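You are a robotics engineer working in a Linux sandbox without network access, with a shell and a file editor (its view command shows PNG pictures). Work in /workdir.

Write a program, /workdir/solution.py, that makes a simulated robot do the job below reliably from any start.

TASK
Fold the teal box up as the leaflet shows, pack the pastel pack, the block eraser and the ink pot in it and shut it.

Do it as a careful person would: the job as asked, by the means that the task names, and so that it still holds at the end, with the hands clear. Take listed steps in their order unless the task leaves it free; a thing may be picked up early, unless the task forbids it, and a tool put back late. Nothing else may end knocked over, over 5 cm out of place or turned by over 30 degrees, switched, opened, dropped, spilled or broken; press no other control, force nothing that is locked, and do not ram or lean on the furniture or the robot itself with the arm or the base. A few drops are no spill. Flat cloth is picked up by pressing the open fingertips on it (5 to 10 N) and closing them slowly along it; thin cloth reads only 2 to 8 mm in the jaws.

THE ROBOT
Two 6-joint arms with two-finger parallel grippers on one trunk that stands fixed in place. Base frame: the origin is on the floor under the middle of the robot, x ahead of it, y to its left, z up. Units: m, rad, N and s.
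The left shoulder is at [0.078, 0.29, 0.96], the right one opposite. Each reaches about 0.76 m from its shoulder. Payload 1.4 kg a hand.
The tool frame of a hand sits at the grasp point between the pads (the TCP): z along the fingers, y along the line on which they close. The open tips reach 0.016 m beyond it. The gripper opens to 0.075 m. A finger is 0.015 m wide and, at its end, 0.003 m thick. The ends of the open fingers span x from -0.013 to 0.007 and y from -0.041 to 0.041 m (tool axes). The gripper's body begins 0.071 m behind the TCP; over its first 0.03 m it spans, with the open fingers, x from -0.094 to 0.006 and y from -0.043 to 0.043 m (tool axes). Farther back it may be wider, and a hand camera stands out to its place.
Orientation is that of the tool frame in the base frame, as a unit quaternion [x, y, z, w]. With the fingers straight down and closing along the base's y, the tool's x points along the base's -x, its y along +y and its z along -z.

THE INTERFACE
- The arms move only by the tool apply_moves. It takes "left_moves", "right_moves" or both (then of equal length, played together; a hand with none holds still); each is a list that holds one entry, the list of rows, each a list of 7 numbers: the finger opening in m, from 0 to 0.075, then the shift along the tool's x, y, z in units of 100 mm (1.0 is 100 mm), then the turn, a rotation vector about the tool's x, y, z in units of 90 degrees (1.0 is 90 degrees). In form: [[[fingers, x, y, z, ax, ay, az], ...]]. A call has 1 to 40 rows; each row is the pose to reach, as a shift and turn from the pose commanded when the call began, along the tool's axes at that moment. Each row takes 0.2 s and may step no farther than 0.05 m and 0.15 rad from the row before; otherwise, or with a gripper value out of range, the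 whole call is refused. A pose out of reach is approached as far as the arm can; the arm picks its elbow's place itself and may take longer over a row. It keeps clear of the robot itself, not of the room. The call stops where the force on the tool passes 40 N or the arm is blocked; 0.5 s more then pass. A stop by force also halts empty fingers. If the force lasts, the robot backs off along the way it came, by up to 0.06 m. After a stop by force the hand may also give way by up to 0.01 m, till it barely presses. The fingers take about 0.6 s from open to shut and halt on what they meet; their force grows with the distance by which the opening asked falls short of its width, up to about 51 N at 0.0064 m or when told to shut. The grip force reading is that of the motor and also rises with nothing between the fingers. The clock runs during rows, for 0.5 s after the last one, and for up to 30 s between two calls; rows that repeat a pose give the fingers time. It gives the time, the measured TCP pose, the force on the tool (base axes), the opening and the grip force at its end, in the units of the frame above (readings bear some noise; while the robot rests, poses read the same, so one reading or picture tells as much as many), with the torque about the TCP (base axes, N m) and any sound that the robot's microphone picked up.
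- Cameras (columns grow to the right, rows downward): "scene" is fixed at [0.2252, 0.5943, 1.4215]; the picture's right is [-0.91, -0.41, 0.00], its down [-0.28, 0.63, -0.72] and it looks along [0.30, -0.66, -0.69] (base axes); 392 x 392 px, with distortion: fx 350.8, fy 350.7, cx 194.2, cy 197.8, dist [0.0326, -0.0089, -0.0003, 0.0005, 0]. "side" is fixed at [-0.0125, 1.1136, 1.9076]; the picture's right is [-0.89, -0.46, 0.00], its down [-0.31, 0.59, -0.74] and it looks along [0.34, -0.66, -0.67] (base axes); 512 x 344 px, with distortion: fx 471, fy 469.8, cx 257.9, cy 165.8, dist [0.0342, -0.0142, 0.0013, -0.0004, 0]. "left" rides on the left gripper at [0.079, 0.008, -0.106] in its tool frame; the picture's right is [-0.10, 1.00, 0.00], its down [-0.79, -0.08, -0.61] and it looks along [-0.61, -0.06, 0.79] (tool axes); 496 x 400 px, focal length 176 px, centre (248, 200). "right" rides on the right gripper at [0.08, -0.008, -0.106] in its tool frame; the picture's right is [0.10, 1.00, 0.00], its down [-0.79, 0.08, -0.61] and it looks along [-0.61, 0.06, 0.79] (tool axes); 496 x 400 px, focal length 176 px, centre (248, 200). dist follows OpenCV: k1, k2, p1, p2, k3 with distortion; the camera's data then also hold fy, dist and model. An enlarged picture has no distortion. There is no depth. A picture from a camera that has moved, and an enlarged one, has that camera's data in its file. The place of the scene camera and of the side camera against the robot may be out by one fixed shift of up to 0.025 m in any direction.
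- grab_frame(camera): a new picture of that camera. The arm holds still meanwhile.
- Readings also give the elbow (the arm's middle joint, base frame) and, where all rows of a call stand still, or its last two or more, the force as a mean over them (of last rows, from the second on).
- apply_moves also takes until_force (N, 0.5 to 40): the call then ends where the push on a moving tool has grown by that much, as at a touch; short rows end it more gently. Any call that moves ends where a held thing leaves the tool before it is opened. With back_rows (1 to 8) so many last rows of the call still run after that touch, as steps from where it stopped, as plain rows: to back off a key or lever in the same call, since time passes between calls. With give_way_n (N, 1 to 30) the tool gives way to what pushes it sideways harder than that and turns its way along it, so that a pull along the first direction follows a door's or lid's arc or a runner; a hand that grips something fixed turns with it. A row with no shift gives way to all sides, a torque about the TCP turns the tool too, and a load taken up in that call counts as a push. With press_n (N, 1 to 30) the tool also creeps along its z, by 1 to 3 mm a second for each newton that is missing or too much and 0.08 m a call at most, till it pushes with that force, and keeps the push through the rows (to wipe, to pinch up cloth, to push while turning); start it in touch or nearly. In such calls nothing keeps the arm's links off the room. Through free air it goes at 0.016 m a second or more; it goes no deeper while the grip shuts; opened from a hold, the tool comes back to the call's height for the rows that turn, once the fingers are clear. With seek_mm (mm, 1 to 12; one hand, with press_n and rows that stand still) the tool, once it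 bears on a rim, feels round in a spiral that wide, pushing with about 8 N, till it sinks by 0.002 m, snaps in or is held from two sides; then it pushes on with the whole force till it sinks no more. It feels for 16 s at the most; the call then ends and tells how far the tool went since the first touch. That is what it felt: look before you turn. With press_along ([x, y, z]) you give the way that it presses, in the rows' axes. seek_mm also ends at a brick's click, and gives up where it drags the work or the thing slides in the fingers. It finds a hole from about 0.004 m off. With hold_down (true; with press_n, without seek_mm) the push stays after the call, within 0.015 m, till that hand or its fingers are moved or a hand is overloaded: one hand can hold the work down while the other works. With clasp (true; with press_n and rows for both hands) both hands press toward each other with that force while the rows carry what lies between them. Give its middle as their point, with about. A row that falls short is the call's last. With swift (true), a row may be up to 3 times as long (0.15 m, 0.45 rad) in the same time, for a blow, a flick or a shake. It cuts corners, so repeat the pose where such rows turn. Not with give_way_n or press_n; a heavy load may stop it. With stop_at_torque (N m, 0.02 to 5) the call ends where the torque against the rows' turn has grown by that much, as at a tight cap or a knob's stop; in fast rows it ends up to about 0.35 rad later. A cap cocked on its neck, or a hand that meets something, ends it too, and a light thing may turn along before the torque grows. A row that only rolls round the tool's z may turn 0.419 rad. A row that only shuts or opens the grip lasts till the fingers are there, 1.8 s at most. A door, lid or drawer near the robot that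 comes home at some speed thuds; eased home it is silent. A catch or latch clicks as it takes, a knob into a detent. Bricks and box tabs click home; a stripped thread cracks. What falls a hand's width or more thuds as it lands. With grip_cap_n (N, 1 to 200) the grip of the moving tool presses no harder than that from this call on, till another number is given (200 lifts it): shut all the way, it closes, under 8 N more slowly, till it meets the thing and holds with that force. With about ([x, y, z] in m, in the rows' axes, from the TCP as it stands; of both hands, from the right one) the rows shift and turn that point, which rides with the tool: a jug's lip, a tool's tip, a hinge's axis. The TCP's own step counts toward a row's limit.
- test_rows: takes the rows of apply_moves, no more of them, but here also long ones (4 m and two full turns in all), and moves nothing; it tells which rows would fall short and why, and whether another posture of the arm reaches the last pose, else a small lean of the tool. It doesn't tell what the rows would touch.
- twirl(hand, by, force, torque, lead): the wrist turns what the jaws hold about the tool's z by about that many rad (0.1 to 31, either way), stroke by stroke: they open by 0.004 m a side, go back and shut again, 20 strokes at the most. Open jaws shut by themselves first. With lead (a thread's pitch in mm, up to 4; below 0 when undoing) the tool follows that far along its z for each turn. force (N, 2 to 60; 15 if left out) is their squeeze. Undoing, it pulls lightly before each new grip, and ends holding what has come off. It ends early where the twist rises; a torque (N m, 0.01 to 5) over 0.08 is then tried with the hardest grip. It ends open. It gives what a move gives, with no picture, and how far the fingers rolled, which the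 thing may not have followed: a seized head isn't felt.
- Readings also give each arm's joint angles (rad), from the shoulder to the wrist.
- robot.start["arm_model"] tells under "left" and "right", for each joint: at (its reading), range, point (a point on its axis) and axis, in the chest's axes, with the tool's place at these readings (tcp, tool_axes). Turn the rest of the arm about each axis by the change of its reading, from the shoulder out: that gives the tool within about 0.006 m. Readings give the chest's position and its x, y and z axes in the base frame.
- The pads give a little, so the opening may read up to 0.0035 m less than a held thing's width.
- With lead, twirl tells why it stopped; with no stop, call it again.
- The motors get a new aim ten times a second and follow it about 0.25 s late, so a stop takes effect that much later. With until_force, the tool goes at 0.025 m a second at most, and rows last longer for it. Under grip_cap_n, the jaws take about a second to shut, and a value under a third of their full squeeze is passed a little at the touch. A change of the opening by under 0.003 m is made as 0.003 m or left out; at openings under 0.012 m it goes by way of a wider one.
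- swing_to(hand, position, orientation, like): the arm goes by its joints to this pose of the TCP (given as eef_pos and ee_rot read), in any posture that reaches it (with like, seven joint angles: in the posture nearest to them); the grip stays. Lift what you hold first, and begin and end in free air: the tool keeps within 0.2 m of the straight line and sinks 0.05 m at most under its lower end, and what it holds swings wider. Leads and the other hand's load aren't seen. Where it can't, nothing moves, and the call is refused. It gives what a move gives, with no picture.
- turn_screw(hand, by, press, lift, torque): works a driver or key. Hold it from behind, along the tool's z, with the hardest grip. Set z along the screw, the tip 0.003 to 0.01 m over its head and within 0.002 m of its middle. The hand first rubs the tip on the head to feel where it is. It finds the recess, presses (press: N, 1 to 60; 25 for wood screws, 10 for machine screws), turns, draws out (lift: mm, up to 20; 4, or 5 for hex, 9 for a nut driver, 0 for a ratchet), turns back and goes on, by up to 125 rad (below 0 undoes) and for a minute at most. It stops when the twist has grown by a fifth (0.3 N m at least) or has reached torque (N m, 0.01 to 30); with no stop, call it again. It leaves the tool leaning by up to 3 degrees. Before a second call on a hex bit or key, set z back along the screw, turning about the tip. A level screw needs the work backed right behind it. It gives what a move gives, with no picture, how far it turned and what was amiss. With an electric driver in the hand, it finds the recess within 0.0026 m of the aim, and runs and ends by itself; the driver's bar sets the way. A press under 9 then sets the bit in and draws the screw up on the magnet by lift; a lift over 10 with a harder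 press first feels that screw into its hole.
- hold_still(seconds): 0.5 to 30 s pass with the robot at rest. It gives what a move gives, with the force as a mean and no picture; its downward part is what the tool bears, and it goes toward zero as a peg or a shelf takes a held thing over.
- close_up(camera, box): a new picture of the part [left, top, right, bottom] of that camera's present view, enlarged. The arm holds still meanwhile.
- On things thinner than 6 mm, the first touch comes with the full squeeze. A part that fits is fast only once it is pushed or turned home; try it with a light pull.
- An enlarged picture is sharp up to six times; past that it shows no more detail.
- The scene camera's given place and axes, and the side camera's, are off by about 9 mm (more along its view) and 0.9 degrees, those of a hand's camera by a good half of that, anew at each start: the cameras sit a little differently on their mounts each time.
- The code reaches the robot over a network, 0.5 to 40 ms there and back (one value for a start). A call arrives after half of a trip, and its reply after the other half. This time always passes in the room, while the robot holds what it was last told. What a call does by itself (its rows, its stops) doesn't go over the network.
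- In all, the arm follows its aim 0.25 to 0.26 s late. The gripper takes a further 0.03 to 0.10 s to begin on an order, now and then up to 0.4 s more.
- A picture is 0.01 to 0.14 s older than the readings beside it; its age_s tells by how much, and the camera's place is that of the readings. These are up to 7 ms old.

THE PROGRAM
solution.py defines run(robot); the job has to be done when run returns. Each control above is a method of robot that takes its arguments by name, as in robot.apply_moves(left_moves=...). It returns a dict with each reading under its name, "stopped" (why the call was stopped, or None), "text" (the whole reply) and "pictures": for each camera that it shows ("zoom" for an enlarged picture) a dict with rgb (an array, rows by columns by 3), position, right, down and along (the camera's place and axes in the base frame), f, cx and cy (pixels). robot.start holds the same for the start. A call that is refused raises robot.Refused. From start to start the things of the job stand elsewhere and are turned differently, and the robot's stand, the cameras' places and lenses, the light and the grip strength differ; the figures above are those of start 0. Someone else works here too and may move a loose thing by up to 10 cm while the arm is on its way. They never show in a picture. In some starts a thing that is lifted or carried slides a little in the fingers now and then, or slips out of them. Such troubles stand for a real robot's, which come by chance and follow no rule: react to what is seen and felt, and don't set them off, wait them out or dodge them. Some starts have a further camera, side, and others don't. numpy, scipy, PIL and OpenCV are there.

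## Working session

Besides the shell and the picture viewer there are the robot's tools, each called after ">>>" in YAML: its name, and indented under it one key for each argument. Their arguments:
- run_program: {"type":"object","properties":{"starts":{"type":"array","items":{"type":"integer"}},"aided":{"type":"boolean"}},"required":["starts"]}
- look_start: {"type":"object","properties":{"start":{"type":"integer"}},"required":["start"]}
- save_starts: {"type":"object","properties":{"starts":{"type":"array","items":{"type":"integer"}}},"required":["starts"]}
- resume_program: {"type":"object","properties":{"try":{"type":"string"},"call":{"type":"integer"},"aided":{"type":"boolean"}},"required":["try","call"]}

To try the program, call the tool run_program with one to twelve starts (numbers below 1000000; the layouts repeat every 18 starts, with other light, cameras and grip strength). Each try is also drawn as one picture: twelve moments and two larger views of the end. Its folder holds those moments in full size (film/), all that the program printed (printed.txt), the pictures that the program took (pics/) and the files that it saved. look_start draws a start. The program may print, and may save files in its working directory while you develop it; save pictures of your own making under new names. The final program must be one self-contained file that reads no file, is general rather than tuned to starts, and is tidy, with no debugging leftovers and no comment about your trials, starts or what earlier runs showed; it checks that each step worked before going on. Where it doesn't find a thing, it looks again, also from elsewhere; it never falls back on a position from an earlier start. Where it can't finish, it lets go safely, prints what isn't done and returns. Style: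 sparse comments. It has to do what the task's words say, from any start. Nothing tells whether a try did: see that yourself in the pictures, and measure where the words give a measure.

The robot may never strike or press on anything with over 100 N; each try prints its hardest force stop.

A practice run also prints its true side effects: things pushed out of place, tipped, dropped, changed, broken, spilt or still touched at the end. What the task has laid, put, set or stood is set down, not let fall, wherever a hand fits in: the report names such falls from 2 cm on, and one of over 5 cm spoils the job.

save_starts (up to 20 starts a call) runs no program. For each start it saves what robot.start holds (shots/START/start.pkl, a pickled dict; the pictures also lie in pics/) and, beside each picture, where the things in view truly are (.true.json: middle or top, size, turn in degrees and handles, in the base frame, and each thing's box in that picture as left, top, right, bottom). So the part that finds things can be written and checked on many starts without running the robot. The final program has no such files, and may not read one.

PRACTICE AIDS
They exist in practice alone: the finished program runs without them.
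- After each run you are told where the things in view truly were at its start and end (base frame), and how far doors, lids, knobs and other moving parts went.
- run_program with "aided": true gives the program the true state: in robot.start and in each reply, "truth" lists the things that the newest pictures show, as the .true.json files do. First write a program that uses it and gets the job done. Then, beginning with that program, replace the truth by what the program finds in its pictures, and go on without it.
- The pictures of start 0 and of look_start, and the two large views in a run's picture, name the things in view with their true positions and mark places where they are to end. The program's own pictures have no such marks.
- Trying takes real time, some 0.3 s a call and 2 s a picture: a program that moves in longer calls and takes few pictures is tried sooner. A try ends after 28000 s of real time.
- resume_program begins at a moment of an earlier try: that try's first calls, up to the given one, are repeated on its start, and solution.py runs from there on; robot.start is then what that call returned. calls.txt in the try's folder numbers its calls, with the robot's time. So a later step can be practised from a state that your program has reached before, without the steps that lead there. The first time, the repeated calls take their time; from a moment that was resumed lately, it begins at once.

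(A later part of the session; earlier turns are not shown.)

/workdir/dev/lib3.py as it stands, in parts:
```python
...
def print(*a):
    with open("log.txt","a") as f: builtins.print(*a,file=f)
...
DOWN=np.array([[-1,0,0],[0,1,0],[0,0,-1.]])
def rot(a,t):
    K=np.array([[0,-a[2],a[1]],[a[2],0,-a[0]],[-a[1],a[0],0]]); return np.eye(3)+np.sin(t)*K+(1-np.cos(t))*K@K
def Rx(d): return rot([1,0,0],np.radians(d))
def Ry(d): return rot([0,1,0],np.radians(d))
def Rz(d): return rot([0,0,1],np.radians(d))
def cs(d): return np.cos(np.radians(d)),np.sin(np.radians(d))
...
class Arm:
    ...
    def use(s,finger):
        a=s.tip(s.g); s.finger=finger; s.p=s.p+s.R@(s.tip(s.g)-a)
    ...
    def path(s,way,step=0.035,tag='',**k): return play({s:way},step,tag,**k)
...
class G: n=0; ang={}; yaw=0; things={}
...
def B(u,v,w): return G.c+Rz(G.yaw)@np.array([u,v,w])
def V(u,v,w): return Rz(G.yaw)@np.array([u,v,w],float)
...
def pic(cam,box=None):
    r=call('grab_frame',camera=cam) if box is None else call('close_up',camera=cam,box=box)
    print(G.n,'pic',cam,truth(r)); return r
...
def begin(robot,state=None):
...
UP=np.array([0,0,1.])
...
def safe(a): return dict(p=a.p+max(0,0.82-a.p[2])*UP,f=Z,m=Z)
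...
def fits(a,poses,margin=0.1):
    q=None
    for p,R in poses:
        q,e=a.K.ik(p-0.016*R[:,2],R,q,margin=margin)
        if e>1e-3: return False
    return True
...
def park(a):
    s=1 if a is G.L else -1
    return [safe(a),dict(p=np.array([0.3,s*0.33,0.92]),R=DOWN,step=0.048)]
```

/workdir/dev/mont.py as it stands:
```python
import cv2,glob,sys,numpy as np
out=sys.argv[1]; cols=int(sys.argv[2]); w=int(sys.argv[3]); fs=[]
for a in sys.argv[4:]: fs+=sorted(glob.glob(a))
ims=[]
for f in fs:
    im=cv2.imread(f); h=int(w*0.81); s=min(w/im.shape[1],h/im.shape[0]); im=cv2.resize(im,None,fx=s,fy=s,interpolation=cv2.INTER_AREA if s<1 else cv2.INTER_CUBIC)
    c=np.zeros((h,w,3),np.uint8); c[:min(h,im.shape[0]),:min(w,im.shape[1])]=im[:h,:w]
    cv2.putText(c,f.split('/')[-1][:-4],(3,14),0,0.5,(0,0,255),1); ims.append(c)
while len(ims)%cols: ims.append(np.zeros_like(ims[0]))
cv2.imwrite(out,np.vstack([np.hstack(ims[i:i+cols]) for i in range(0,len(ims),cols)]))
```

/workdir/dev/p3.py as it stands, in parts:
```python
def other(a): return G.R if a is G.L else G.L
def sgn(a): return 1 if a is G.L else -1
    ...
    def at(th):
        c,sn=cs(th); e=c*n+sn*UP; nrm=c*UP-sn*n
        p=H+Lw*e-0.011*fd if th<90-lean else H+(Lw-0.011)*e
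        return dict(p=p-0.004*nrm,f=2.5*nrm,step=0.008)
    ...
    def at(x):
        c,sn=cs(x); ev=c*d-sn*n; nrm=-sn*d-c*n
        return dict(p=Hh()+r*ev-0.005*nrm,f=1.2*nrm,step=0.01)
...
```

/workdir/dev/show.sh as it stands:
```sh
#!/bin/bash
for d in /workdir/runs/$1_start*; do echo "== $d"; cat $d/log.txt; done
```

View /workdir/tmp/a.png

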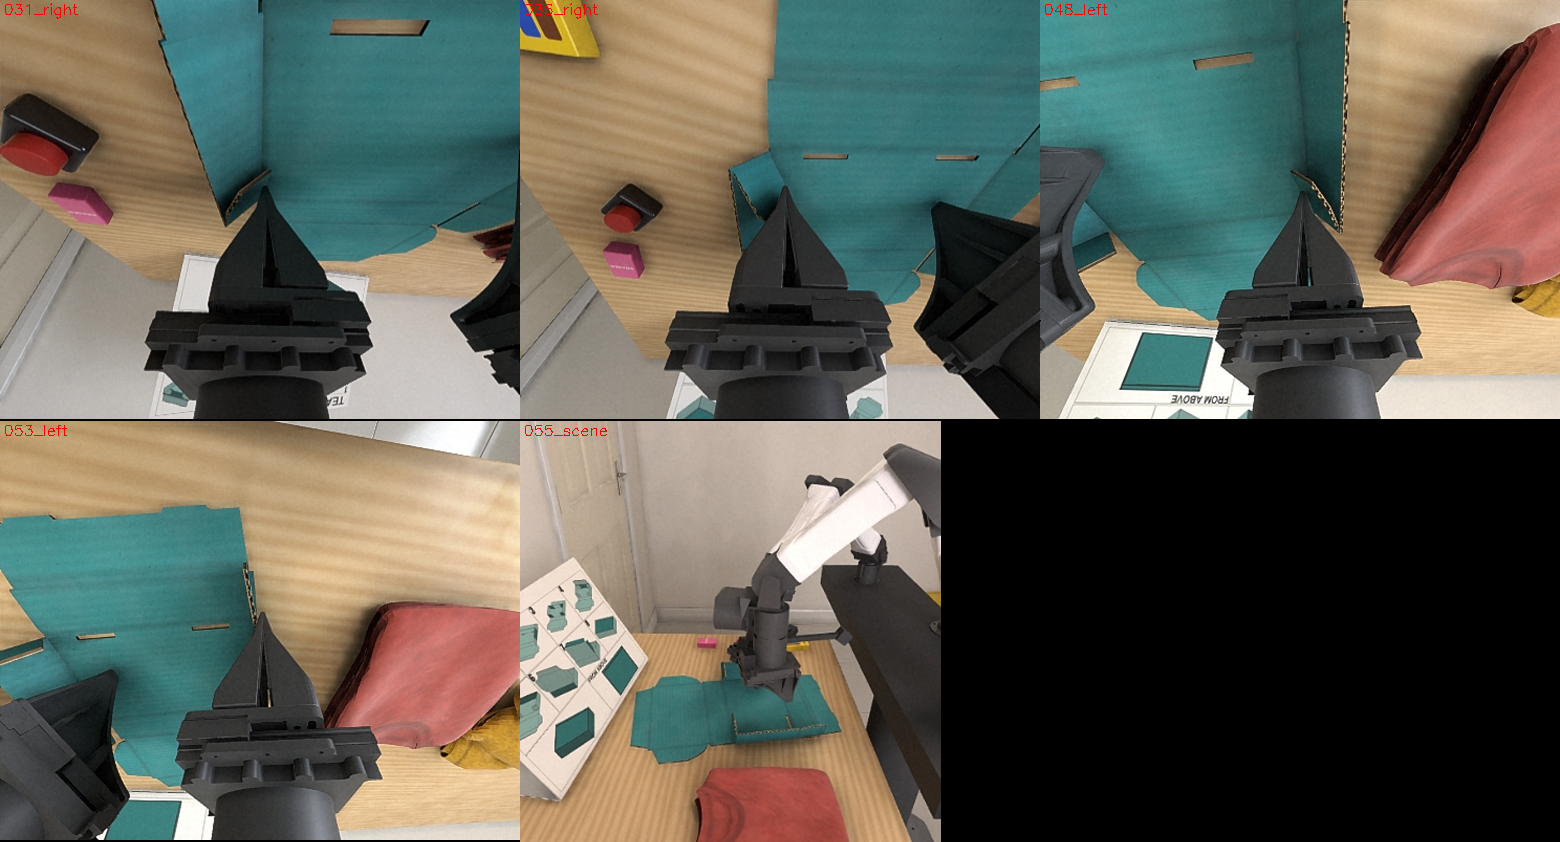

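```bash
cd /workdir && cat > dev/e16.py <<'EOF'
def study(s,P,N,du,d0=0.020,tilt0=-2.5):
    n=V(0,s,0); Lw=0.044; ax=np.cross(n,UP)
    H=B(du,s*0.1015,0.003); a=G.L
    R=rot(ax,np.radians(tilt0))@Rz(G.yaw)@DOWN
    a.use(-1 if R[:,1]@n>0 else 1)
    F1=B(du,s*(0.1015-d0),0.003)
    a.path([safe(a),dict(p=F1+0.06*UP,R=R,g=0.075,step=0.045),dict(p=F1+0.002*UP,step=0.02),dict(f=-(N+4)*UP,m=-5*0.075*ax)],tag='down')
    a.path([dict(g=0.062,shut=True,n=6)],tag='close',grip_cap_n=P)
    g=a.op; d=g-Lw
    box=[253+s*50-25,160,253+s*50+25,210]
    pic('left',box)
    a.p=a.at(); R0=a.mR.copy(); a.R=R0.copy(); a.g=g; H=a.p+d*n
    for th in [0,2,4,6,8,10,12,14,16,20,24,28,32,38,44]:
        c,sn=cs(th); phi=np.arctan2(Lw*sn,d+Lw*c)
        a.path([dict(R=rot(ax,phi)@R0,g=np.hypot(Lw*sn,d+Lw*c),f=-N*UP,m=0.1*max(0,1-th/20)*ax)],tag='th=%d'%th)
        print('     roll %.1f ff %.1f'%(np.degrees(Rot.from_matrix(a.mR@R0.T).as_rotvec()@ax),a.ff))
        if th in(4,10,16,28): pic('left',box)
        if a.op<0.04: break
    a.path([dict(g=0.075,shut=False,n=2),dict(f=Z,m=Z),dict(p=a.p+0.05*UP)],tag='off')
def main(robot):
    L,R=begin(robot)
    R.path(park(R))
    study(1,20,22,0); study(-1,20,22,0)
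EOF
cat dev/lib3.py dev/p3.py dev/e16.py > solution.py
```

```text
(no output)
```

>>> run_program:
  starts: [0,17]
  aided: true

```text
start 0: the program ran to its end; ended at 29 s after 26 calls; force stops 0; side effects: none; picture: runs/022_start0/film.png
truly, at the start (base frame, m): teal box middle [0.411, 0.104, 0.741], turned -85.0 degrees; pastel pack middle [0.433, -0.11, 0.748], turned -36.0 degrees; teal box inside top [0.413, 0.104, 0.743], turned -85.0 degrees; block eraser middle [0.319, -0.12, 0.748], turned 38.0 degrees; ink pot middle [0.638, -0.056, 0.755], turned 167.0 degrees; teal box wall top middle [0.301, 0.094, 0.741], turned to -0.0 degrees (shut 90.0, open 0.0); teal box front wall middle [0.326, 0.096, 0.741], turned to -0.0 degrees (shut 90.0, open 0.0); teal box inner wall middle [0.276, 0.092, 0.741], turned to 0.0 degrees (shut 90.0, open 0.0); teal box left front ear middle [0.313, 0.219, 0.741], turned to -0.0 degrees (shut 90.0, open 0.0); teal box right front ear middle [0.334, -0.026, 0.741], turned to -0.0 degrees (shut 90.0, open 0.0); teal box left side middle [0.4, 0.227, 0.741], turned to 0.0 degrees (shut 90.0, open 0.0); teal box right side middle [0.422, -0.019, 0.741], turned to 0.0 degrees (shut 90.0, open 0.0); teal box back wall middle [0.496, 0.111, 0.741], turned to -0.0 degrees (shut 90.0, open 0.0); teal box left back ear middle [0.485, 0.234, 0.741], turned to 0.0 degrees (shut 90.0, open 0.0); teal box right back ear middle [0.506, -0.011, 0.741], turned to 0.0 degrees (shut 90.0, open 0.0); teal box lid middle [0.577, 0.118, 0.741], turned to -0.0 degrees (shut 90.0, open 0.0)
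truly, at the end (base frame, m): teal box middle [0.412, 0.109, 0.742], turned -85.0 degrees; pastel pack middle [0.433, -0.11, 0.748], turned -36.0 degrees; teal box inside top [0.414, 0.109, 0.743], turned -85.0 degrees; block eraser middle [0.319, -0.12, 0.748], turned 38.0 degrees; ink pot middle [0.638, -0.056, 0.755], turned 167.0 degrees; teal box right side middle [0.422, -0.014, 0.742], turned to 0.0 degrees (shut 90.0, open 0.0); teal box right front ear middle [0.335, -0.021, 0.742], turned to 0.0 degrees (shut 90.0, open 0.0); teal box right back ear middle [0.507, -0.007, 0.742], turned to 0.0 degrees (shut 90.0, open 0.0); teal box front wall middle [0.327, 0.102, 0.742], turned to 0.0 degrees (shut 90.0, open 0.0); teal box back wall middle [0.498, 0.116, 0.742], turned to 0.0 degrees (shut 90.0, open 0.0); teal box wall top middle [0.302, 0.1, 0.742], turned to -0.0 degrees (shut 90.0, open 0.0); teal box right lid wing middle [0.59, 0.01, 0.742], turned to 0.0 degrees (shut 90.0, open 0.0); teal box inner wall middle [0.278, 0.098, 0.742], turned to -0.0 degrees (shut 90.0, open 0.0); teal box lid middle [0.578, 0.122, 0.742], turned to -0.0 degrees (shut 90.0, open 0.0); teal box left side middle [0.402, 0.232, 0.742], turned to 0.0 degrees (shut 90.0, open 0.0); teal box left front ear middle [0.315, 0.225, 0.742], turned to 0.0 degrees (shut 90.0, open 0.0)
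truly, parts that move: teal box wall top turns from 90 (shut) to 0 (open) degrees: -0 at the start, -0 to -0 on the way, -0 at the end; teal box front wall turns from 90 (shut) to 0 (open) degrees: -0 at the start, -0 to -0 on the way, 0 at the end; teal box inner wall turns from 90 (shut) to 0 (open) degrees: 0 at the start, 0 to 0 on the way, -0 at the end; teal box left front ear turns from 90 (shut) to 0 (open) degrees: -0 at the start, -0 to -0 on the way, 0 at the end; teal box right front ear turns from 90 (shut) to 0 (open) degrees: -0 at the start, -0 to -0 on the way, 0 at the end; teal box left side turns from 90 (shut) to 0 (open) degrees: 0 at the start, 0 to 13.4 on the way, 0 at the end; teal box right side turns from 90 (shut) to 0 (open) degrees: 0 at the start, 0 to 2.6 on the way, 0 at the end; teal box back wall turns from 90 (shut) to 0 (open) degrees: -0 at the start, -0 to -0 on the way, 0 at the end

start 17: the program ran to its end; ended at 35 s after 34 calls; force stops 0; side effects: none; picture: runs/022_start17/film.png
truly, at the start (base frame, m): teal box middle [0.391, 0.117, 0.741], turned -77.0 degrees; pastel pack middle [0.288, -0.115, 0.748], turned 97.0 degrees; teal box inside top [0.393, 0.117, 0.743], turned -77.0 degrees; block eraser middle [0.521, -0.116, 0.748], turned -92.0 degrees; ink pot middle [0.432, -0.088, 0.755], turned -40.0 degrees; teal box right front ear middle [0.334, -0.023, 0.741], turned to -0.0 degrees (shut 90.0, open 0.0); teal box left front ear middle [0.277, 0.216, 0.741], turned to -0.0 degrees (shut 90.0, open 0.0); teal box front wall middle [0.308, 0.097, 0.741], turned to -0.0 degrees (shut 90.0, open 0.0); teal box wall top middle [0.283, 0.091, 0.741], turned to -0.0 degrees (shut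 90.0, open 0.0); teal box inner wall middle [0.26, 0.086, 0.741], turned to 0.0 degrees (shut 90.0, open 0.0); teal box left side middle [0.362, 0.237, 0.741], turned to 0.0 degrees (shut 90.0, open 0.0); teal box right side middle [0.419, -0.003, 0.741], turned to 0.0 degrees (shut 90.0, open 0.0); teal box left back ear middle [0.445, 0.256, 0.741], turned to 0.0 degrees (shut 90.0, open 0.0); teal box back wall middle [0.474, 0.137, 0.741], turned to -0.0 degrees (shut 90.0, open 0.0); teal box right back ear middle [0.502, 0.017, 0.741], turned to 0.0 degrees (shut 90.0, open 0.0); folded red t-shirt middle [0.395, 0.42, 0.771], turned -89.0 degrees
truly, at the end (base frame, m): teal box middle [0.388, 0.13, 0.742], turned -78.0 degrees; pastel pack middle [0.288, -0.115, 0.748], turned 97.0 degrees; teal box inside top [0.39, 0.13, 0.743], turned -78.0 degrees; block eraser middle [0.521, -0.116, 0.748], turned -92.0 degrees; ink pot middle [0.432, -0.088, 0.755], turned -40.0 degrees; teal box right side middle [0.414, 0.009, 0.742], turned to 2.3 degrees (shut 90.0, open 0.0); teal box right front ear middle [0.329, -0.009, 0.742], turned to 0.0 degrees (shut 90.0, open 0.0); teal box right back ear middle [0.497, 0.028, 0.742], turned to 0.1 degrees (shut 90.0, open 0.0); teal box front wall middle [0.304, 0.111, 0.742], turned to 0.0 degrees (shut 90.0, open 0.0); teal box back wall middle [0.472, 0.148, 0.742], turned to -0.0 degrees (shut 90.0, open 0.0); teal box wall top middle [0.28, 0.106, 0.742], turned to -0.0 degrees (shut 90.0, open 0.0); teal box right lid wing middle [0.577, 0.055, 0.742], turned to 0.0 degrees (shut 90.0, open 0.0); teal box inner wall middle [0.256, 0.101, 0.742], turned to -0.0 degrees (shut 90.0, open 0.0); teal box lid middle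 [0.551, 0.165, 0.742], turned to -0.0 degrees (shut 90.0, open 0.0); teal box left side middle [0.362, 0.25, 0.742], turned to 0.0 degrees (shut 90.0, open 0.0); teal box left front ear middle [0.276, 0.231, 0.742], turned to 0.0 degrees (shut 90.0, open 0.0)
truly, parts that move: teal box right front ear turns from 90 (shut) to 0 (open) degrees: -0 at the start, -0 to -0 on the way, 0 at the end; teal box left front ear turns from 90 (shut) to 0 (open) degrees: -0 at the start, -0 to -0 on the way, 0 at the end; teal box front wall turns from 90 (shut) to 0 (open) degrees: -0 at the start, -0 to -0 on the way, 0 at the end; teal box wall top turns from 90 (shut) to 0 (open) degrees: -0 at the start, -0 to -0 on the way, -0 at the end; teal box inner wall turns from 90 (shut) to 0 (open) degrees: 0 at the start, 0 to 0 on the way, -0 at the end; teal box left side turns from 90 (shut) to 0 (open) degrees: 0 at the start, 0 to 15.5 on the way, 0 at the end; teal box right side turns from 90 (shut) to 0 (open) degrees: 0 at the start, 0 to 18.5 on the way, 2.3 at the end; teal box left back ear turns from 90 (shut) to 0 (open) degrees: 0 at the start, 0 to 0.1 on the way, 0.1 at the end
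```

```bash
cd /workdir && dev/show.sh 022 | grep -v "pic left" | sed -e ':a;N;$!ba;s/\n     roll/ roll/g' ; python dev/mont.py tmp/a.png 5 300 runs/022_start0/pics/*zoom.png runs/022_start17/pics/*zoom.png
```

```text
== /workdir/runs/022_start0
1  r e[-1 -2 -2] F[0 1 1] op75.0 | 
2 down l e[-7  6 -3] F[-1 -1 29] op74.5 | 
3 close l e[-6  8 -2] F[-2  6 26] op62.7 | box [0.411, 0.108, 0.741] -85.0 t0
5 th=0 l e[1 2 0] F[-3 -1 22] op62.7 |  roll 0.2 ff 16.9
6 th=2 l e[0 1 0] F[-1  2 24] op62.7 | LS 2 roll 1.4 ff 17.2
7 th=4 l e[0 1 0] F[-2  2 23] op62.7 | LS 4 roll 2.7 ff 16.7
9 th=6 l e[0 1 0] F[-2  2 23] op62.4 | LS 6 roll 4.1 ff 15.9
10 th=8 l e[0 1 0] F[-2  3 24] op62.4 | LS 8 roll 5.7 ff 20.1
11 th=10 l e[0 2 1] F[-2  1 24] op62.2 | LS 10 roll 6.8 ff 18.7
13 th=12 l e[0 2 1] F[-1  1 23] op61.9 | LS 12 roll 8.4 ff 17.4
14 th=14 l e[0 2 1] F[-2  2 24] op61.9 | LS 13 roll 9.8 ff 16.7
15 th=16 l e[1 4 1] F[-2  0 24] op45.4 | box [0.411, 0.11, 0.741] -85.0 t0 LS 0 roll 10.5 ff 0.0
17 th=20 l e[2 7 2] F[-2 -2 22] op28.3 | box [0.411, 0.111, 0.741] -85.0 t0 roll 12.7 ff 0.0
18 off l e[8 5 3] F[-1  0  0] op74.8 | box [0.412, 0.112, 0.742] -85.0 t0
19 down l e[-6 -1  1] F[-1  0 30] op74.8 | 
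20 close l e[-4 -2  0] F[ 0 -1 25] op49.8 | box [0.412, 0.111, 0.741] -85.0 t0
22 th=0 l e[0 0 0] F[ 1 -1 20] op49.6 |  roll 0.3 ff 19.9
23 th=2 l e[ 0 -1  0] F[ 1  1 23] op49.3 | RS 3 roll 2.3 ff 18.5
24 th=4 l e[-1 -4  0] F[ 0  1 20] op30.2 | box [0.412, 0.109, 0.741] -85.0 t0 RS 0 roll 3.6 ff 0.9
26 off l e[-3 -7  2] F[ 1 -1  0] op75.0 | 
== /workdir/runs/022_start17
1  r e[-1 -2 -1] F[0 0 1] op75.0 | 
2 down l e[-7  3 -7] F[ 0 -4 24] op74.5 | 
3 close l e[-7  7 -7] F[-2  3 23] op59.3 | box [0.39, 0.123, 0.741] -77.0 t0
5 th=0 l e[0 1 0] F[ 0  1 22] op59.3 |  roll 0.3 ff 20.3
6 th=2 l e[0 2 0] F[ 1  1 22] op58.1 | LS 2 roll 1.6 ff 14.9
7 th=4 l e[0 4 0] F[ 0  0 21] op54.7 | LS 5 roll 3.5 ff 14.1
9 th=6 l e[0 6 0] F[ 0  1 23] op52.9 | LS 7 roll 5.0 ff 15.6
10 th=8 l e[0 8 0] F[ 0  0 22] op50.8 | LS 9 roll 6.9 ff 14.1
11 th=10 l e[ 0 10  1] F[ 0  0 22] op47.9 | LS 11 roll 8.7 ff 13.9
13 th=12 l e[ 0 15  1] F[ 0  1 20] op43.3 | LS 13 roll 10.8 ff 11.3
14 th=14 l e[ 0 16  1] F[-1  1 21] op41.7 | LS 14 roll 12.4 ff 12.9
15 th=16 l e[ 0 18  1] F[ 0  2 22] op38.9 | LS 16 roll 14.1 ff 20.8
17 off l e[9 5 3] F[ 0  0 -1] op75.0 | box [0.39, 0.12, 0.741] -76.0 t0 LS 0
18 down l e[-9 -4 -7] F[ 1  1 26] op74.6 | 
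19 close l e[-6 -6 -5] F[ 0 -3 22] op65.6 | box [0.391, 0.117, 0.741] -76.0 t0
21 th=0 l e[-1 -2  0] F[-1  2 24] op65.6 | RS 1 roll 0.3 ff 17.4
22 th=2 l e[ 0 -1  1] F[ 0 -1 21] op65.6 | RS 3 roll 1.5 ff 16.5
23 th=4 l e[ 0 -1  1] F[ 1 -1 21] op65.5 | RS 5 roll 3.0 ff 15.7
25 th=6 l e[ 0 -1  1] F[ 0 -2 21] op65.5 | RS 7 roll 4.0 ff 16.2
26 th=8 l e[ 0 -7  1] F[ 1 -1 21] op58.3 | RS 10 roll 6.6 ff 12.9
27 th=10 l e[  0 -15   2] F[ 1 -1 20] op50.3 | RS 12 roll 8.8 ff 13.0
29 th=12 l e[  0 -24   2] F[-1 -1 20] op41.5 |  roll 10.9 ff 10.7
30 th=14 l e[  1 -24   2] F[ 0 -2 20] op40.6 | RS 14 roll 12.1 ff 17.1
31 th=16 l e[  0 -24   2] F[ 1 -2 20] op40.6 | RS 16 roll 13.5 ff 16.7
33 th=20 l e[  1 -25   2] F[ 1 -3 20] op38.8 | RS 18 roll 16.5 ff 20.9
34 off l e[-4 -8  3] F[1 0 1] op75.0 | box [0.388, 0.13, 0.742] -78.0 t0 RS 2
```

View /workdir/tmp/a.png

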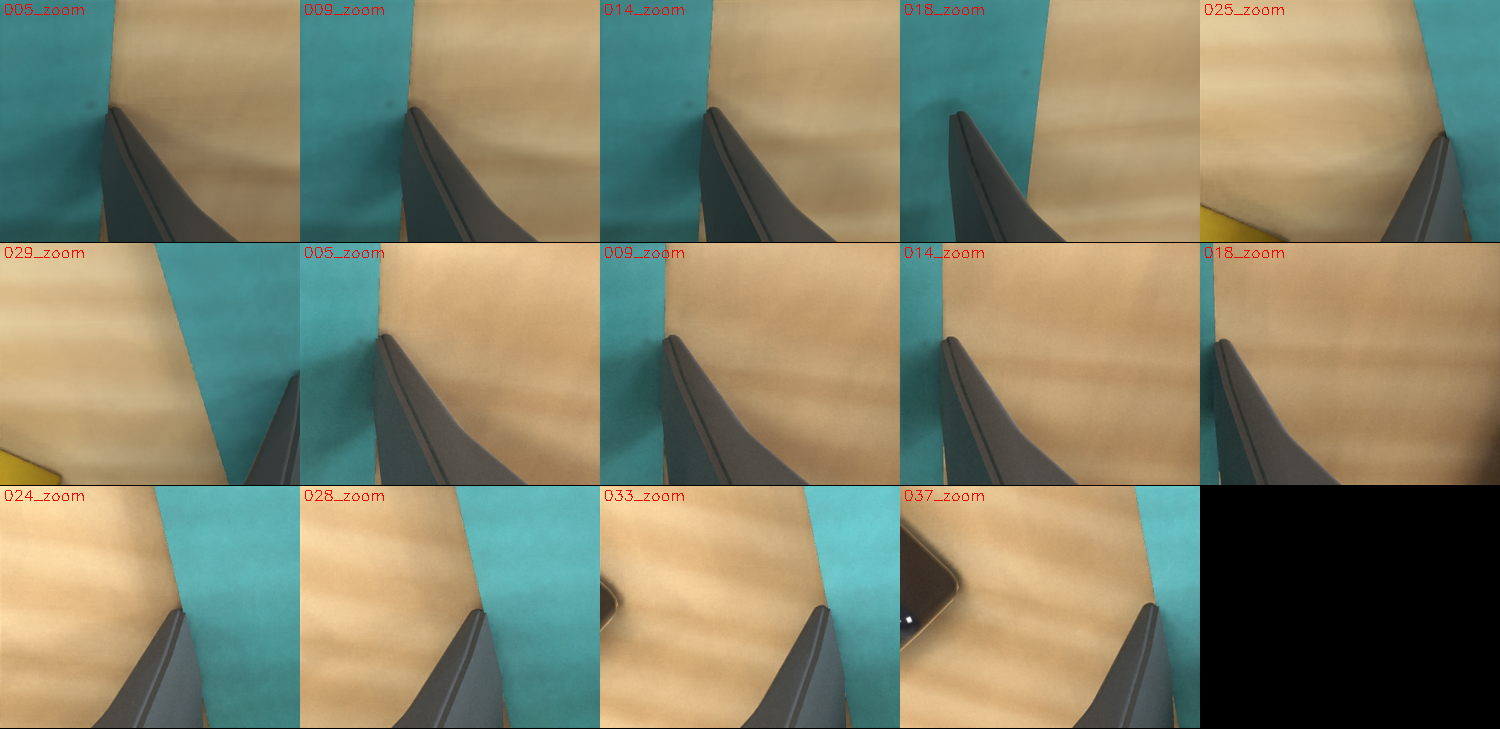

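```bash
cd /workdir
cat > dev/e17.py <<'EOF'
DATA=[]
def snap(a,tag,box=None):
    r=pic(a.name,box)
    DATA.append(dict(tag=tag,arm=a.name,pic=list(r['pictures'].values())[0],p=a.mp.copy(),R=a.mR.copy(),q=a.q.copy(),op=a.op,F=a.F.copy(),c=G.c.copy(),yaw=G.yaw,ang=dict(G.ang),box=box))
def main(robot):
    L,R=begin(robot)
    for a in (L,R):
        s=sgn(a); b=other(a); b.path(park(b)); a.use(0)
        snap(a,'start')
        for p,Q,g in [(B(0.0,s*0.02,0.16),Ry(-30),0.075),(B(0.12,s*0.02,0.14),Ry(-38),0.0),(B(0,s*0.1,0.04),Ry(-8),0),(B(0,s*0.14,0.03),Rx(-s*30)@Ry(-8),0.04),
                      (B(0.05,s*0.1,0.06),Ry(-12)@Rz(-s*90),0.075),(B(-0.05,s*0.1,0.06),Rz(s*45),0.075),(B(-0.12,0,0.04),Ry(-15)@Rz(-s*90),0.075),(B(0.16,s*0.1,0.04),Ry(-30),0.075),(B(0,s*0.05,0.03),Rx(-s*15)@Ry(-15),0)]:
            Q=Q@DOWN
            if not fits(a,[(p,Q)]): print('skip'); continue
            a.path([safe(a),dict(p=p+0.04*UP,R=Q,g=g,step=0.045),dict(p=p)]); snap(a,'free')
            if p[2]>0.87:
                for bx in ([60,0,260,160],[236,0,436,160],[60,120,260,280],[236,120,436,280]): snap(a,'zoom',bx)
        a.path([dict(p=B(0,s*0.05,0.004))]); snap(a,'touch')
        a.path([dict(f=-22*UP)]); snap(a,'press')
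        a.path([dict(f=-22*UP+V(0,8,0))]); snap(a,'press y')
        a.path([dict(f=Z),safe(a)])
    pickle.dump(dict(data=DATA,model=robot.start['arm_model'],chest=robot.start['chest position']),open('data.pkl','wb'))
EOF
cat dev/lib3.py dev/p3.py dev/e17.py > solution.py
```

```text
(no output)
```

>>> run_program:
  starts: [0,15,17]
  aided: true

```text
start 0: the program ran to its end; ended at 62 s after 53 calls; force stops 0; side effects: none; picture: runs/023_start0/film.png
truly, at the start (base frame, m): teal box middle [0.411, 0.104, 0.741], turned -85.0 degrees; pastel pack middle [0.433, -0.11, 0.748], turned -36.0 degrees; teal box inside top [0.413, 0.104, 0.743], turned -85.0 degrees; block eraser middle [0.319, -0.12, 0.748], turned 38.0 degrees; ink pot middle [0.638, -0.056, 0.755], turned 167.0 degrees; teal box wall top middle [0.301, 0.094, 0.741], turned to -0.0 degrees (shut 90.0, open 0.0); teal box front wall middle [0.326, 0.096, 0.741], turned to -0.0 degrees (shut 90.0, open 0.0); teal box inner wall middle [0.276, 0.092, 0.741], turned to 0.0 degrees (shut 90.0, open 0.0); teal box left front ear middle [0.313, 0.219, 0.741], turned to -0.0 degrees (shut 90.0, open 0.0); teal box right front ear middle [0.334, -0.026, 0.741], turned to -0.0 degrees (shut 90.0, open 0.0); teal box left side middle [0.4, 0.227, 0.741], turned to 0.0 degrees (shut 90.0, open 0.0); teal box right side middle [0.422, -0.019, 0.741], turned to 0.0 degrees (shut 90.0, open 0.0); teal box back wall middle [0.496, 0.111, 0.741], turned to -0.0 degrees (shut 90.0, open 0.0); teal box left back ear middle [0.485, 0.234, 0.741], turned to 0.0 degrees (shut 90.0, open 0.0); teal box right back ear middle [0.506, -0.011, 0.741], turned to 0.0 degrees (shut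 90.0, open 0.0); teal box lid middle [0.577, 0.118, 0.741], turned to -0.0 degrees (shut 90.0, open 0.0)
truly, at the end (base frame, m): teal box middle [0.411, 0.104, 0.742], turned -85.0 degrees; pastel pack middle [0.433, -0.11, 0.748], turned -36.0 degrees; teal box inside top [0.413, 0.104, 0.743], turned -85.0 degrees; block eraser middle [0.319, -0.12, 0.748], turned 38.0 degrees; ink pot middle [0.638, -0.056, 0.755], turned 167.0 degrees; teal box wall top middle [0.301, 0.094, 0.742], turned to -0.0 degrees (shut 90.0, open 0.0); teal box inner wall middle [0.276, 0.092, 0.741], turned to -0.0 degrees (shut 90.0, open 0.0); teal box front wall middle [0.326, 0.096, 0.742], turned to 0.0 degrees (shut 90.0, open 0.0); teal box right front ear middle [0.334, -0.026, 0.742], turned to -0.0 degrees (shut 90.0, open 0.0); teal box left front ear middle [0.313, 0.219, 0.742], turned to 0.0 degrees (shut 90.0, open 0.0); teal box right side middle [0.422, -0.019, 0.742], turned to 0.0 degrees (shut 90.0, open 0.0); teal box left side middle [0.4, 0.227, 0.742], turned to 0.0 degrees (shut 90.0, open 0.0); teal box back wall middle [0.496, 0.111, 0.742], turned to 0.0 degrees (shut 90.0, open 0.0); folded red t-shirt middle [0.445, 0.42, 0.771], turned -89.0 degrees; teal box right back ear middle [0.506, -0.011, 0.742], turned to 0.0 degrees (shut 90.0, open 0.0); teal box left back ear middle [0.485, 0.234, 0.742], turned to 0.0 degrees (shut 90.0, open 0.0)
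truly, parts that move: teal box wall top turns from 90 (shut) to 0 (open) degrees: -0 at the start, -0 to -0 on the way, -0 at the end; teal box front wall turns from 90 (shut) to 0 (open) degrees: -0 at the start, -0 to -0 on the way, 0 at the end; teal box inner wall turns from 90 (shut) to 0 (open) degrees: 0 at the start, 0 to 0 on the way, -0 at the end; teal box left front ear turns from 90 (shut) to 0 (open) degrees: -0 at the start, -0 to -0 on the way, 0 at the end; teal box right front ear turns from 90 (shut) to 0 (open) degrees: -0 at the start, -0 to -0 on the way, -0 at the end; teal box left side turns from 90 (shut) to 0 (open) degrees: 0 at the start, 0 to 0 on the way, 0 at the end; teal box right side turns from 90 (shut) to 0 (open) degrees: 0 at the start, 0 to 0 on the way, 0 at the end; teal box back wall turns from 90 (shut) to 0 (open) degrees: -0 at the start, -0 to -0 on the way, 0 at the end

start 15: the program ran to its end; ended at 50 s after 49 calls; force stops 0; side effects: none; picture: runs/023_start15/film.png
truly, at the start (base frame, m): teal box middle [0.399, 0.13, 0.741], turned -80.0 degrees; pastel pack middle [0.305, -0.082, 0.748], turned -77.0 degrees; teal box inside top [0.401, 0.13, 0.743], turned -80.0 degrees; block eraser middle [0.453, -0.114, 0.748], turned 121.0 degrees; ink pot middle [0.527, -0.081, 0.755], turned 158.0 degrees; teal box front wall middle [0.315, 0.114, 0.741], turned to -0.0 degrees (shut 90.0, open 0.0); teal box wall top middle [0.29, 0.11, 0.741], turned to -0.0 degrees (shut 90.0, open 0.0); teal box inner wall middle [0.266, 0.105, 0.741], turned to 0.0 degrees (shut 90.0, open 0.0); teal box left front ear middle [0.29, 0.235, 0.741], turned to -0.0 degrees (shut 90.0, open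 0.0); teal box right front ear middle [0.335, -0.007, 0.741], turned to -0.0 degrees (shut 90.0, open 0.0); teal box left side middle [0.377, 0.251, 0.741], turned to 0.0 degrees (shut 90.0, open 0.0); teal box right side middle [0.421, 0.009, 0.741], turned to 0.0 degrees (shut 90.0, open 0.0); teal box back wall middle [0.483, 0.145, 0.741], turned to -0.0 degrees (shut 90.0, open 0.0); teal box left back ear middle [0.461, 0.266, 0.741], turned to 0.0 degrees (shut 90.0, open 0.0); teal box right back ear middle [0.505, 0.024, 0.741], turned to 0.0 degrees (shut 90.0, open 0.0); teal box lid middle [0.562, 0.16, 0.741], turned to -0.0 degrees (shut 90.0, open 0.0)
truly, at the end (base frame, m): teal box middle [0.399, 0.13, 0.742], turned -80.0 degrees; pastel pack middle [0.305, -0.082, 0.748], turned -77.0 degrees; teal box inside top [0.401, 0.13, 0.743], turned -80.0 degrees; block eraser middle [0.453, -0.114, 0.748], turned 121.0 degrees; ink pot middle [0.527, -0.081, 0.755], turned 158.0 degrees; teal box right back ear middle [0.505, 0.024, 0.742], turned to 0.0 degrees (shut 90.0, open 0.0); teal box right side middle [0.421, 0.009, 0.742], turned to 0.0 degrees (shut 90.0, open 0.0); teal box back wall middle [0.483, 0.145, 0.742], turned to 0.0 degrees (shut 90.0, open 0.0); teal box right lid wing middle [0.586, 0.049, 0.742], turned to 0.0 degrees (shut 90.0, open 0.0); teal box right front ear middle [0.335, -0.007, 0.742], turned to 0.0 degrees (shut 90.0, open 0.0); teal box lid middle [0.563, 0.16, 0.742], turned to -0.0 degrees (shut 90.0, open 0.0); teal box front wall middle [0.315, 0.114, 0.742], turned to 0.0 degrees (shut 90.0, open 0.0); teal box wall top middle [0.29, 0.11, 0.742], turned to -0.0 degrees (shut 90.0, open 0.0); folded red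 t-shirt middle [0.395, 0.42, 0.771], turned -89.0 degrees; teal box left front ear middle [0.29, 0.235, 0.742], turned to 0.0 degrees (shut 90.0, open 0.0); teal box inner wall middle [0.266, 0.105, 0.742], turned to -0.0 degrees (shut 90.0, open 0.0)
truly, parts that move: teal box front wall turns from 90 (shut) to 0 (open) degrees: -0 at the start, -0 to -0 on the way, 0 at the end; teal box wall top turns from 90 (shut) to 0 (open) degrees: -0 at the start, -0 to -0 on the way, -0 at the end; teal box inner wall turns from 90 (shut) to 0 (open) degrees: 0 at the start, 0 to 0 on the way, -0 at the end; teal box left front ear turns from 90 (shut) to 0 (open) degrees: -0 at the start, -0 to -0 on the way, 0 at the end; teal box right front ear turns from 90 (shut) to 0 (open) degrees: -0 at the start, -0 to -0 on the way, 0 at the end; teal box left side turns from 90 (shut) to 0 (open) degrees: 0 at the start, 0 to 0 on the way, 0 at the end; teal box right side turns from 90 (shut) to 0 (open) degrees: 0 at the start, 0 to 0 on the way, 0 at the end; teal box back wall turns from 90 (shut) to 0 (open) degrees: -0 at the start, -0 to -0 on the way, 0 at the end

start 17: the program ran to its end; ended at 73 s after 62 calls; force stops 0; side effects: none; picture: runs/023_start17/film.png
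truly, at the start (base frame, m): teal box middle [0.391, 0.117, 0.741], turned -77.0 degrees; pastel pack middle [0.288, -0.115, 0.748], turned 97.0 degrees; teal box inside top [0.393, 0.117, 0.743], turned -77.0 degrees; block eraser middle [0.521, -0.116, 0.748], turned -92.0 degrees; ink pot middle [0.432, -0.088, 0.755], turned -40.0 degrees; teal box right front ear middle [0.334, -0.023, 0.741], turned to -0.0 degrees (shut 90.0, open 0.0); teal box left front ear middle [0.277, 0.216, 0.741], turned to -0.0 degrees (shut 90.0, open 0.0); teal box front wall middle [0.308, 0.097, 0.741], turned to -0.0 degrees (shut 90.0, open 0.0); teal box wall top middle [0.283, 0.091, 0.741], turned to -0.0 degrees (shut 90.0, open 0.0); teal box inner wall middle [0.26, 0.086, 0.741], turned to 0.0 degrees (shut 90.0, open 0.0); teal box left side middle [0.362, 0.237, 0.741], turned to 0.0 degrees (shut 90.0, open 0.0); teal box right side middle [0.419, -0.003, 0.741], turned to 0.0 degrees (shut 90.0, open 0.0); teal box left back ear middle [0.445, 0.256, 0.741], turned to 0.0 degrees (shut 90.0, open 0.0); teal box back wall middle [0.474, 0.137, 0.741], turned to -0.0 degrees (shut 90.0, open 0.0); teal box right back ear middle [0.502, 0.017, 0.741], turned to 0.0 degrees (shut 90.0, open 0.0); folded red t-shirt middle [0.395, 0.42, 0.771], turned -89.0 degrees
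truly, at the end (base frame, m): teal box middle [0.391, 0.117, 0.742], turned -77.0 degrees; pastel pack middle [0.288, -0.115, 0.748], turned 97.0 degrees; teal box inside top [0.393, 0.118, 0.743], turned -77.0 degrees; block eraser middle [0.521, -0.116, 0.748], turned -92.0 degrees; ink pot middle [0.432, -0.088, 0.755], turned -40.0 degrees; teal box right side middle [0.42, -0.003, 0.742], turned to 0.0 degrees (shut 90.0, open 0.0); teal box front wall middle [0.308, 0.097, 0.742], turned to 0.0 degrees (shut 90.0, open 0.0); teal box back wall middle [0.475, 0.137, 0.741], turned to -0.0 degrees (shut 90.0, open 0.0); teal box right front ear middle [0.334, -0.023, 0.742], turned to 0.0 degrees (shut 90.0, open 0.0); teal box wall top middle [0.283, 0.092, 0.742], turned to -0.0 degrees (shut 90.0, open 0.0); teal box right back ear middle [0.502, 0.017, 0.742], turned to 0.0 degrees (shut 90.0, open 0.0); teal box inner wall middle [0.26, 0.086, 0.742], turned to -0.0 degrees (shut 90.0, open 0.0); teal box left side middle [0.363, 0.237, 0.742], turned to 0.0 degrees (shut 90.0, open 0.0); teal box lid middle [0.553, 0.156, 0.742], turned to 0.0 degrees (shut 90.0, open 0.0); teal box right lid wing middle [0.582, 0.047, 0.742], turned to 0.0 degrees (shut 90.0, open 0.0); folded red t-shirt middle [0.395, 0.42, 0.771], turned -89.0 degrees
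truly, parts that move: teal box right front ear turns from 90 (shut) to 0 (open) degrees: -0 at the start, -0 to -0 on the way, 0 at the end; teal box left front ear turns from 90 (shut) to 0 (open) degrees: -0 at the start, -0 to -0 on the way, 0 at the end; teal box front wall turns from 90 (shut) to 0 (open) degrees: -0 at the start, -0 to -0 on the way, 0 at the end; teal box wall top turns from 90 (shut) to 0 (open) degrees: -0 at the start, -0 to -0 on the way, -0 at the end; teal box inner wall turns from 90 (shut) to 0 (open) degrees: 0 at the start, 0 to 0 on the way, -0 at the end; teal box left side turns from 90 (shut) to 0 (open) degrees: 0 at the start, 0 to 0 on the way, 0 at the end; teal box right side turns from 90 (shut) to 0 (open) degrees: 0 at the start, 0 to 0 on the way, 0 at the end; teal box left back ear turns from 90 (shut) to 0 (open) degrees: 0 at the start, 0 to 0 on the way, 0 at the end
```

```bash
cd /workdir && cat runs/023_start0/log.txt | cut -c1-120 | grep -v pic; python dev/mont.py tmp/a.png 6 310 runs/023_start0/pics/0*_{left,right,zoom}.png
```

```text
1  r e[-1 -2 -2] F[0 1 1] op75.0 | 
3  l e[-1  4 -2] F[0 0 0] op75.0 | 
9  l e[-6  4 -4] F[ 0  0 -1] op0.0 | 
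15  l e[-5  0 -2] F[-1  0  0] op0.0 | 
17  l e[-5  2 -2] F[ 0 -1  0] op40.3 | 
19  l e[-5  4 -3] F[-1  0  1] op75.0 | 
21  l e[-7  0 -2] F[0 0 0] op75.0 | 
23  l e[-2  6 -2] F[0 0 1] op75.0 | 
25  l e[-7  2 -2] F[ 1 -1  0] op75.0 | 
27  l e[-7  0 -3] F[-1  0  1] op0.0 | 
29  l e[-7  0 -2] F[ 0 -1  0] op0.0 | 
31  l e[-7  3 -6] F[-1  1 25] op0.0 | 
33  l e[-9  8 -8] F[-2 -4 25] op0.0 | 
35  l e[ 4 -4  3] F[ 1  1 -2] op0.0 | 
36  l e[5 1 2] F[-1 -1 -2] op0.0 | 
38  r e[-3 -1  1] F[2 2 0] op75.0 | 
skip
44  r e[ 1 -4  0] F[-1  0  0] op0.0 | 
46  r e[-5 -2 -1] F[0 0 0] op39.8 | 
48  r e[-3 -1  1] F[1 0 1] op72.8 | 
50  r e[-2  1  2] F[0 0 1] op72.8 | 
52  r e[-2 -1  0] F[0 0 0] op72.8 | 
UNREACHABLE right [0.579 0.018 0.82 ] 0.005142300494299551 [0.599 1.323 0.328 1.03  1.856 0.531]
ABORT
```

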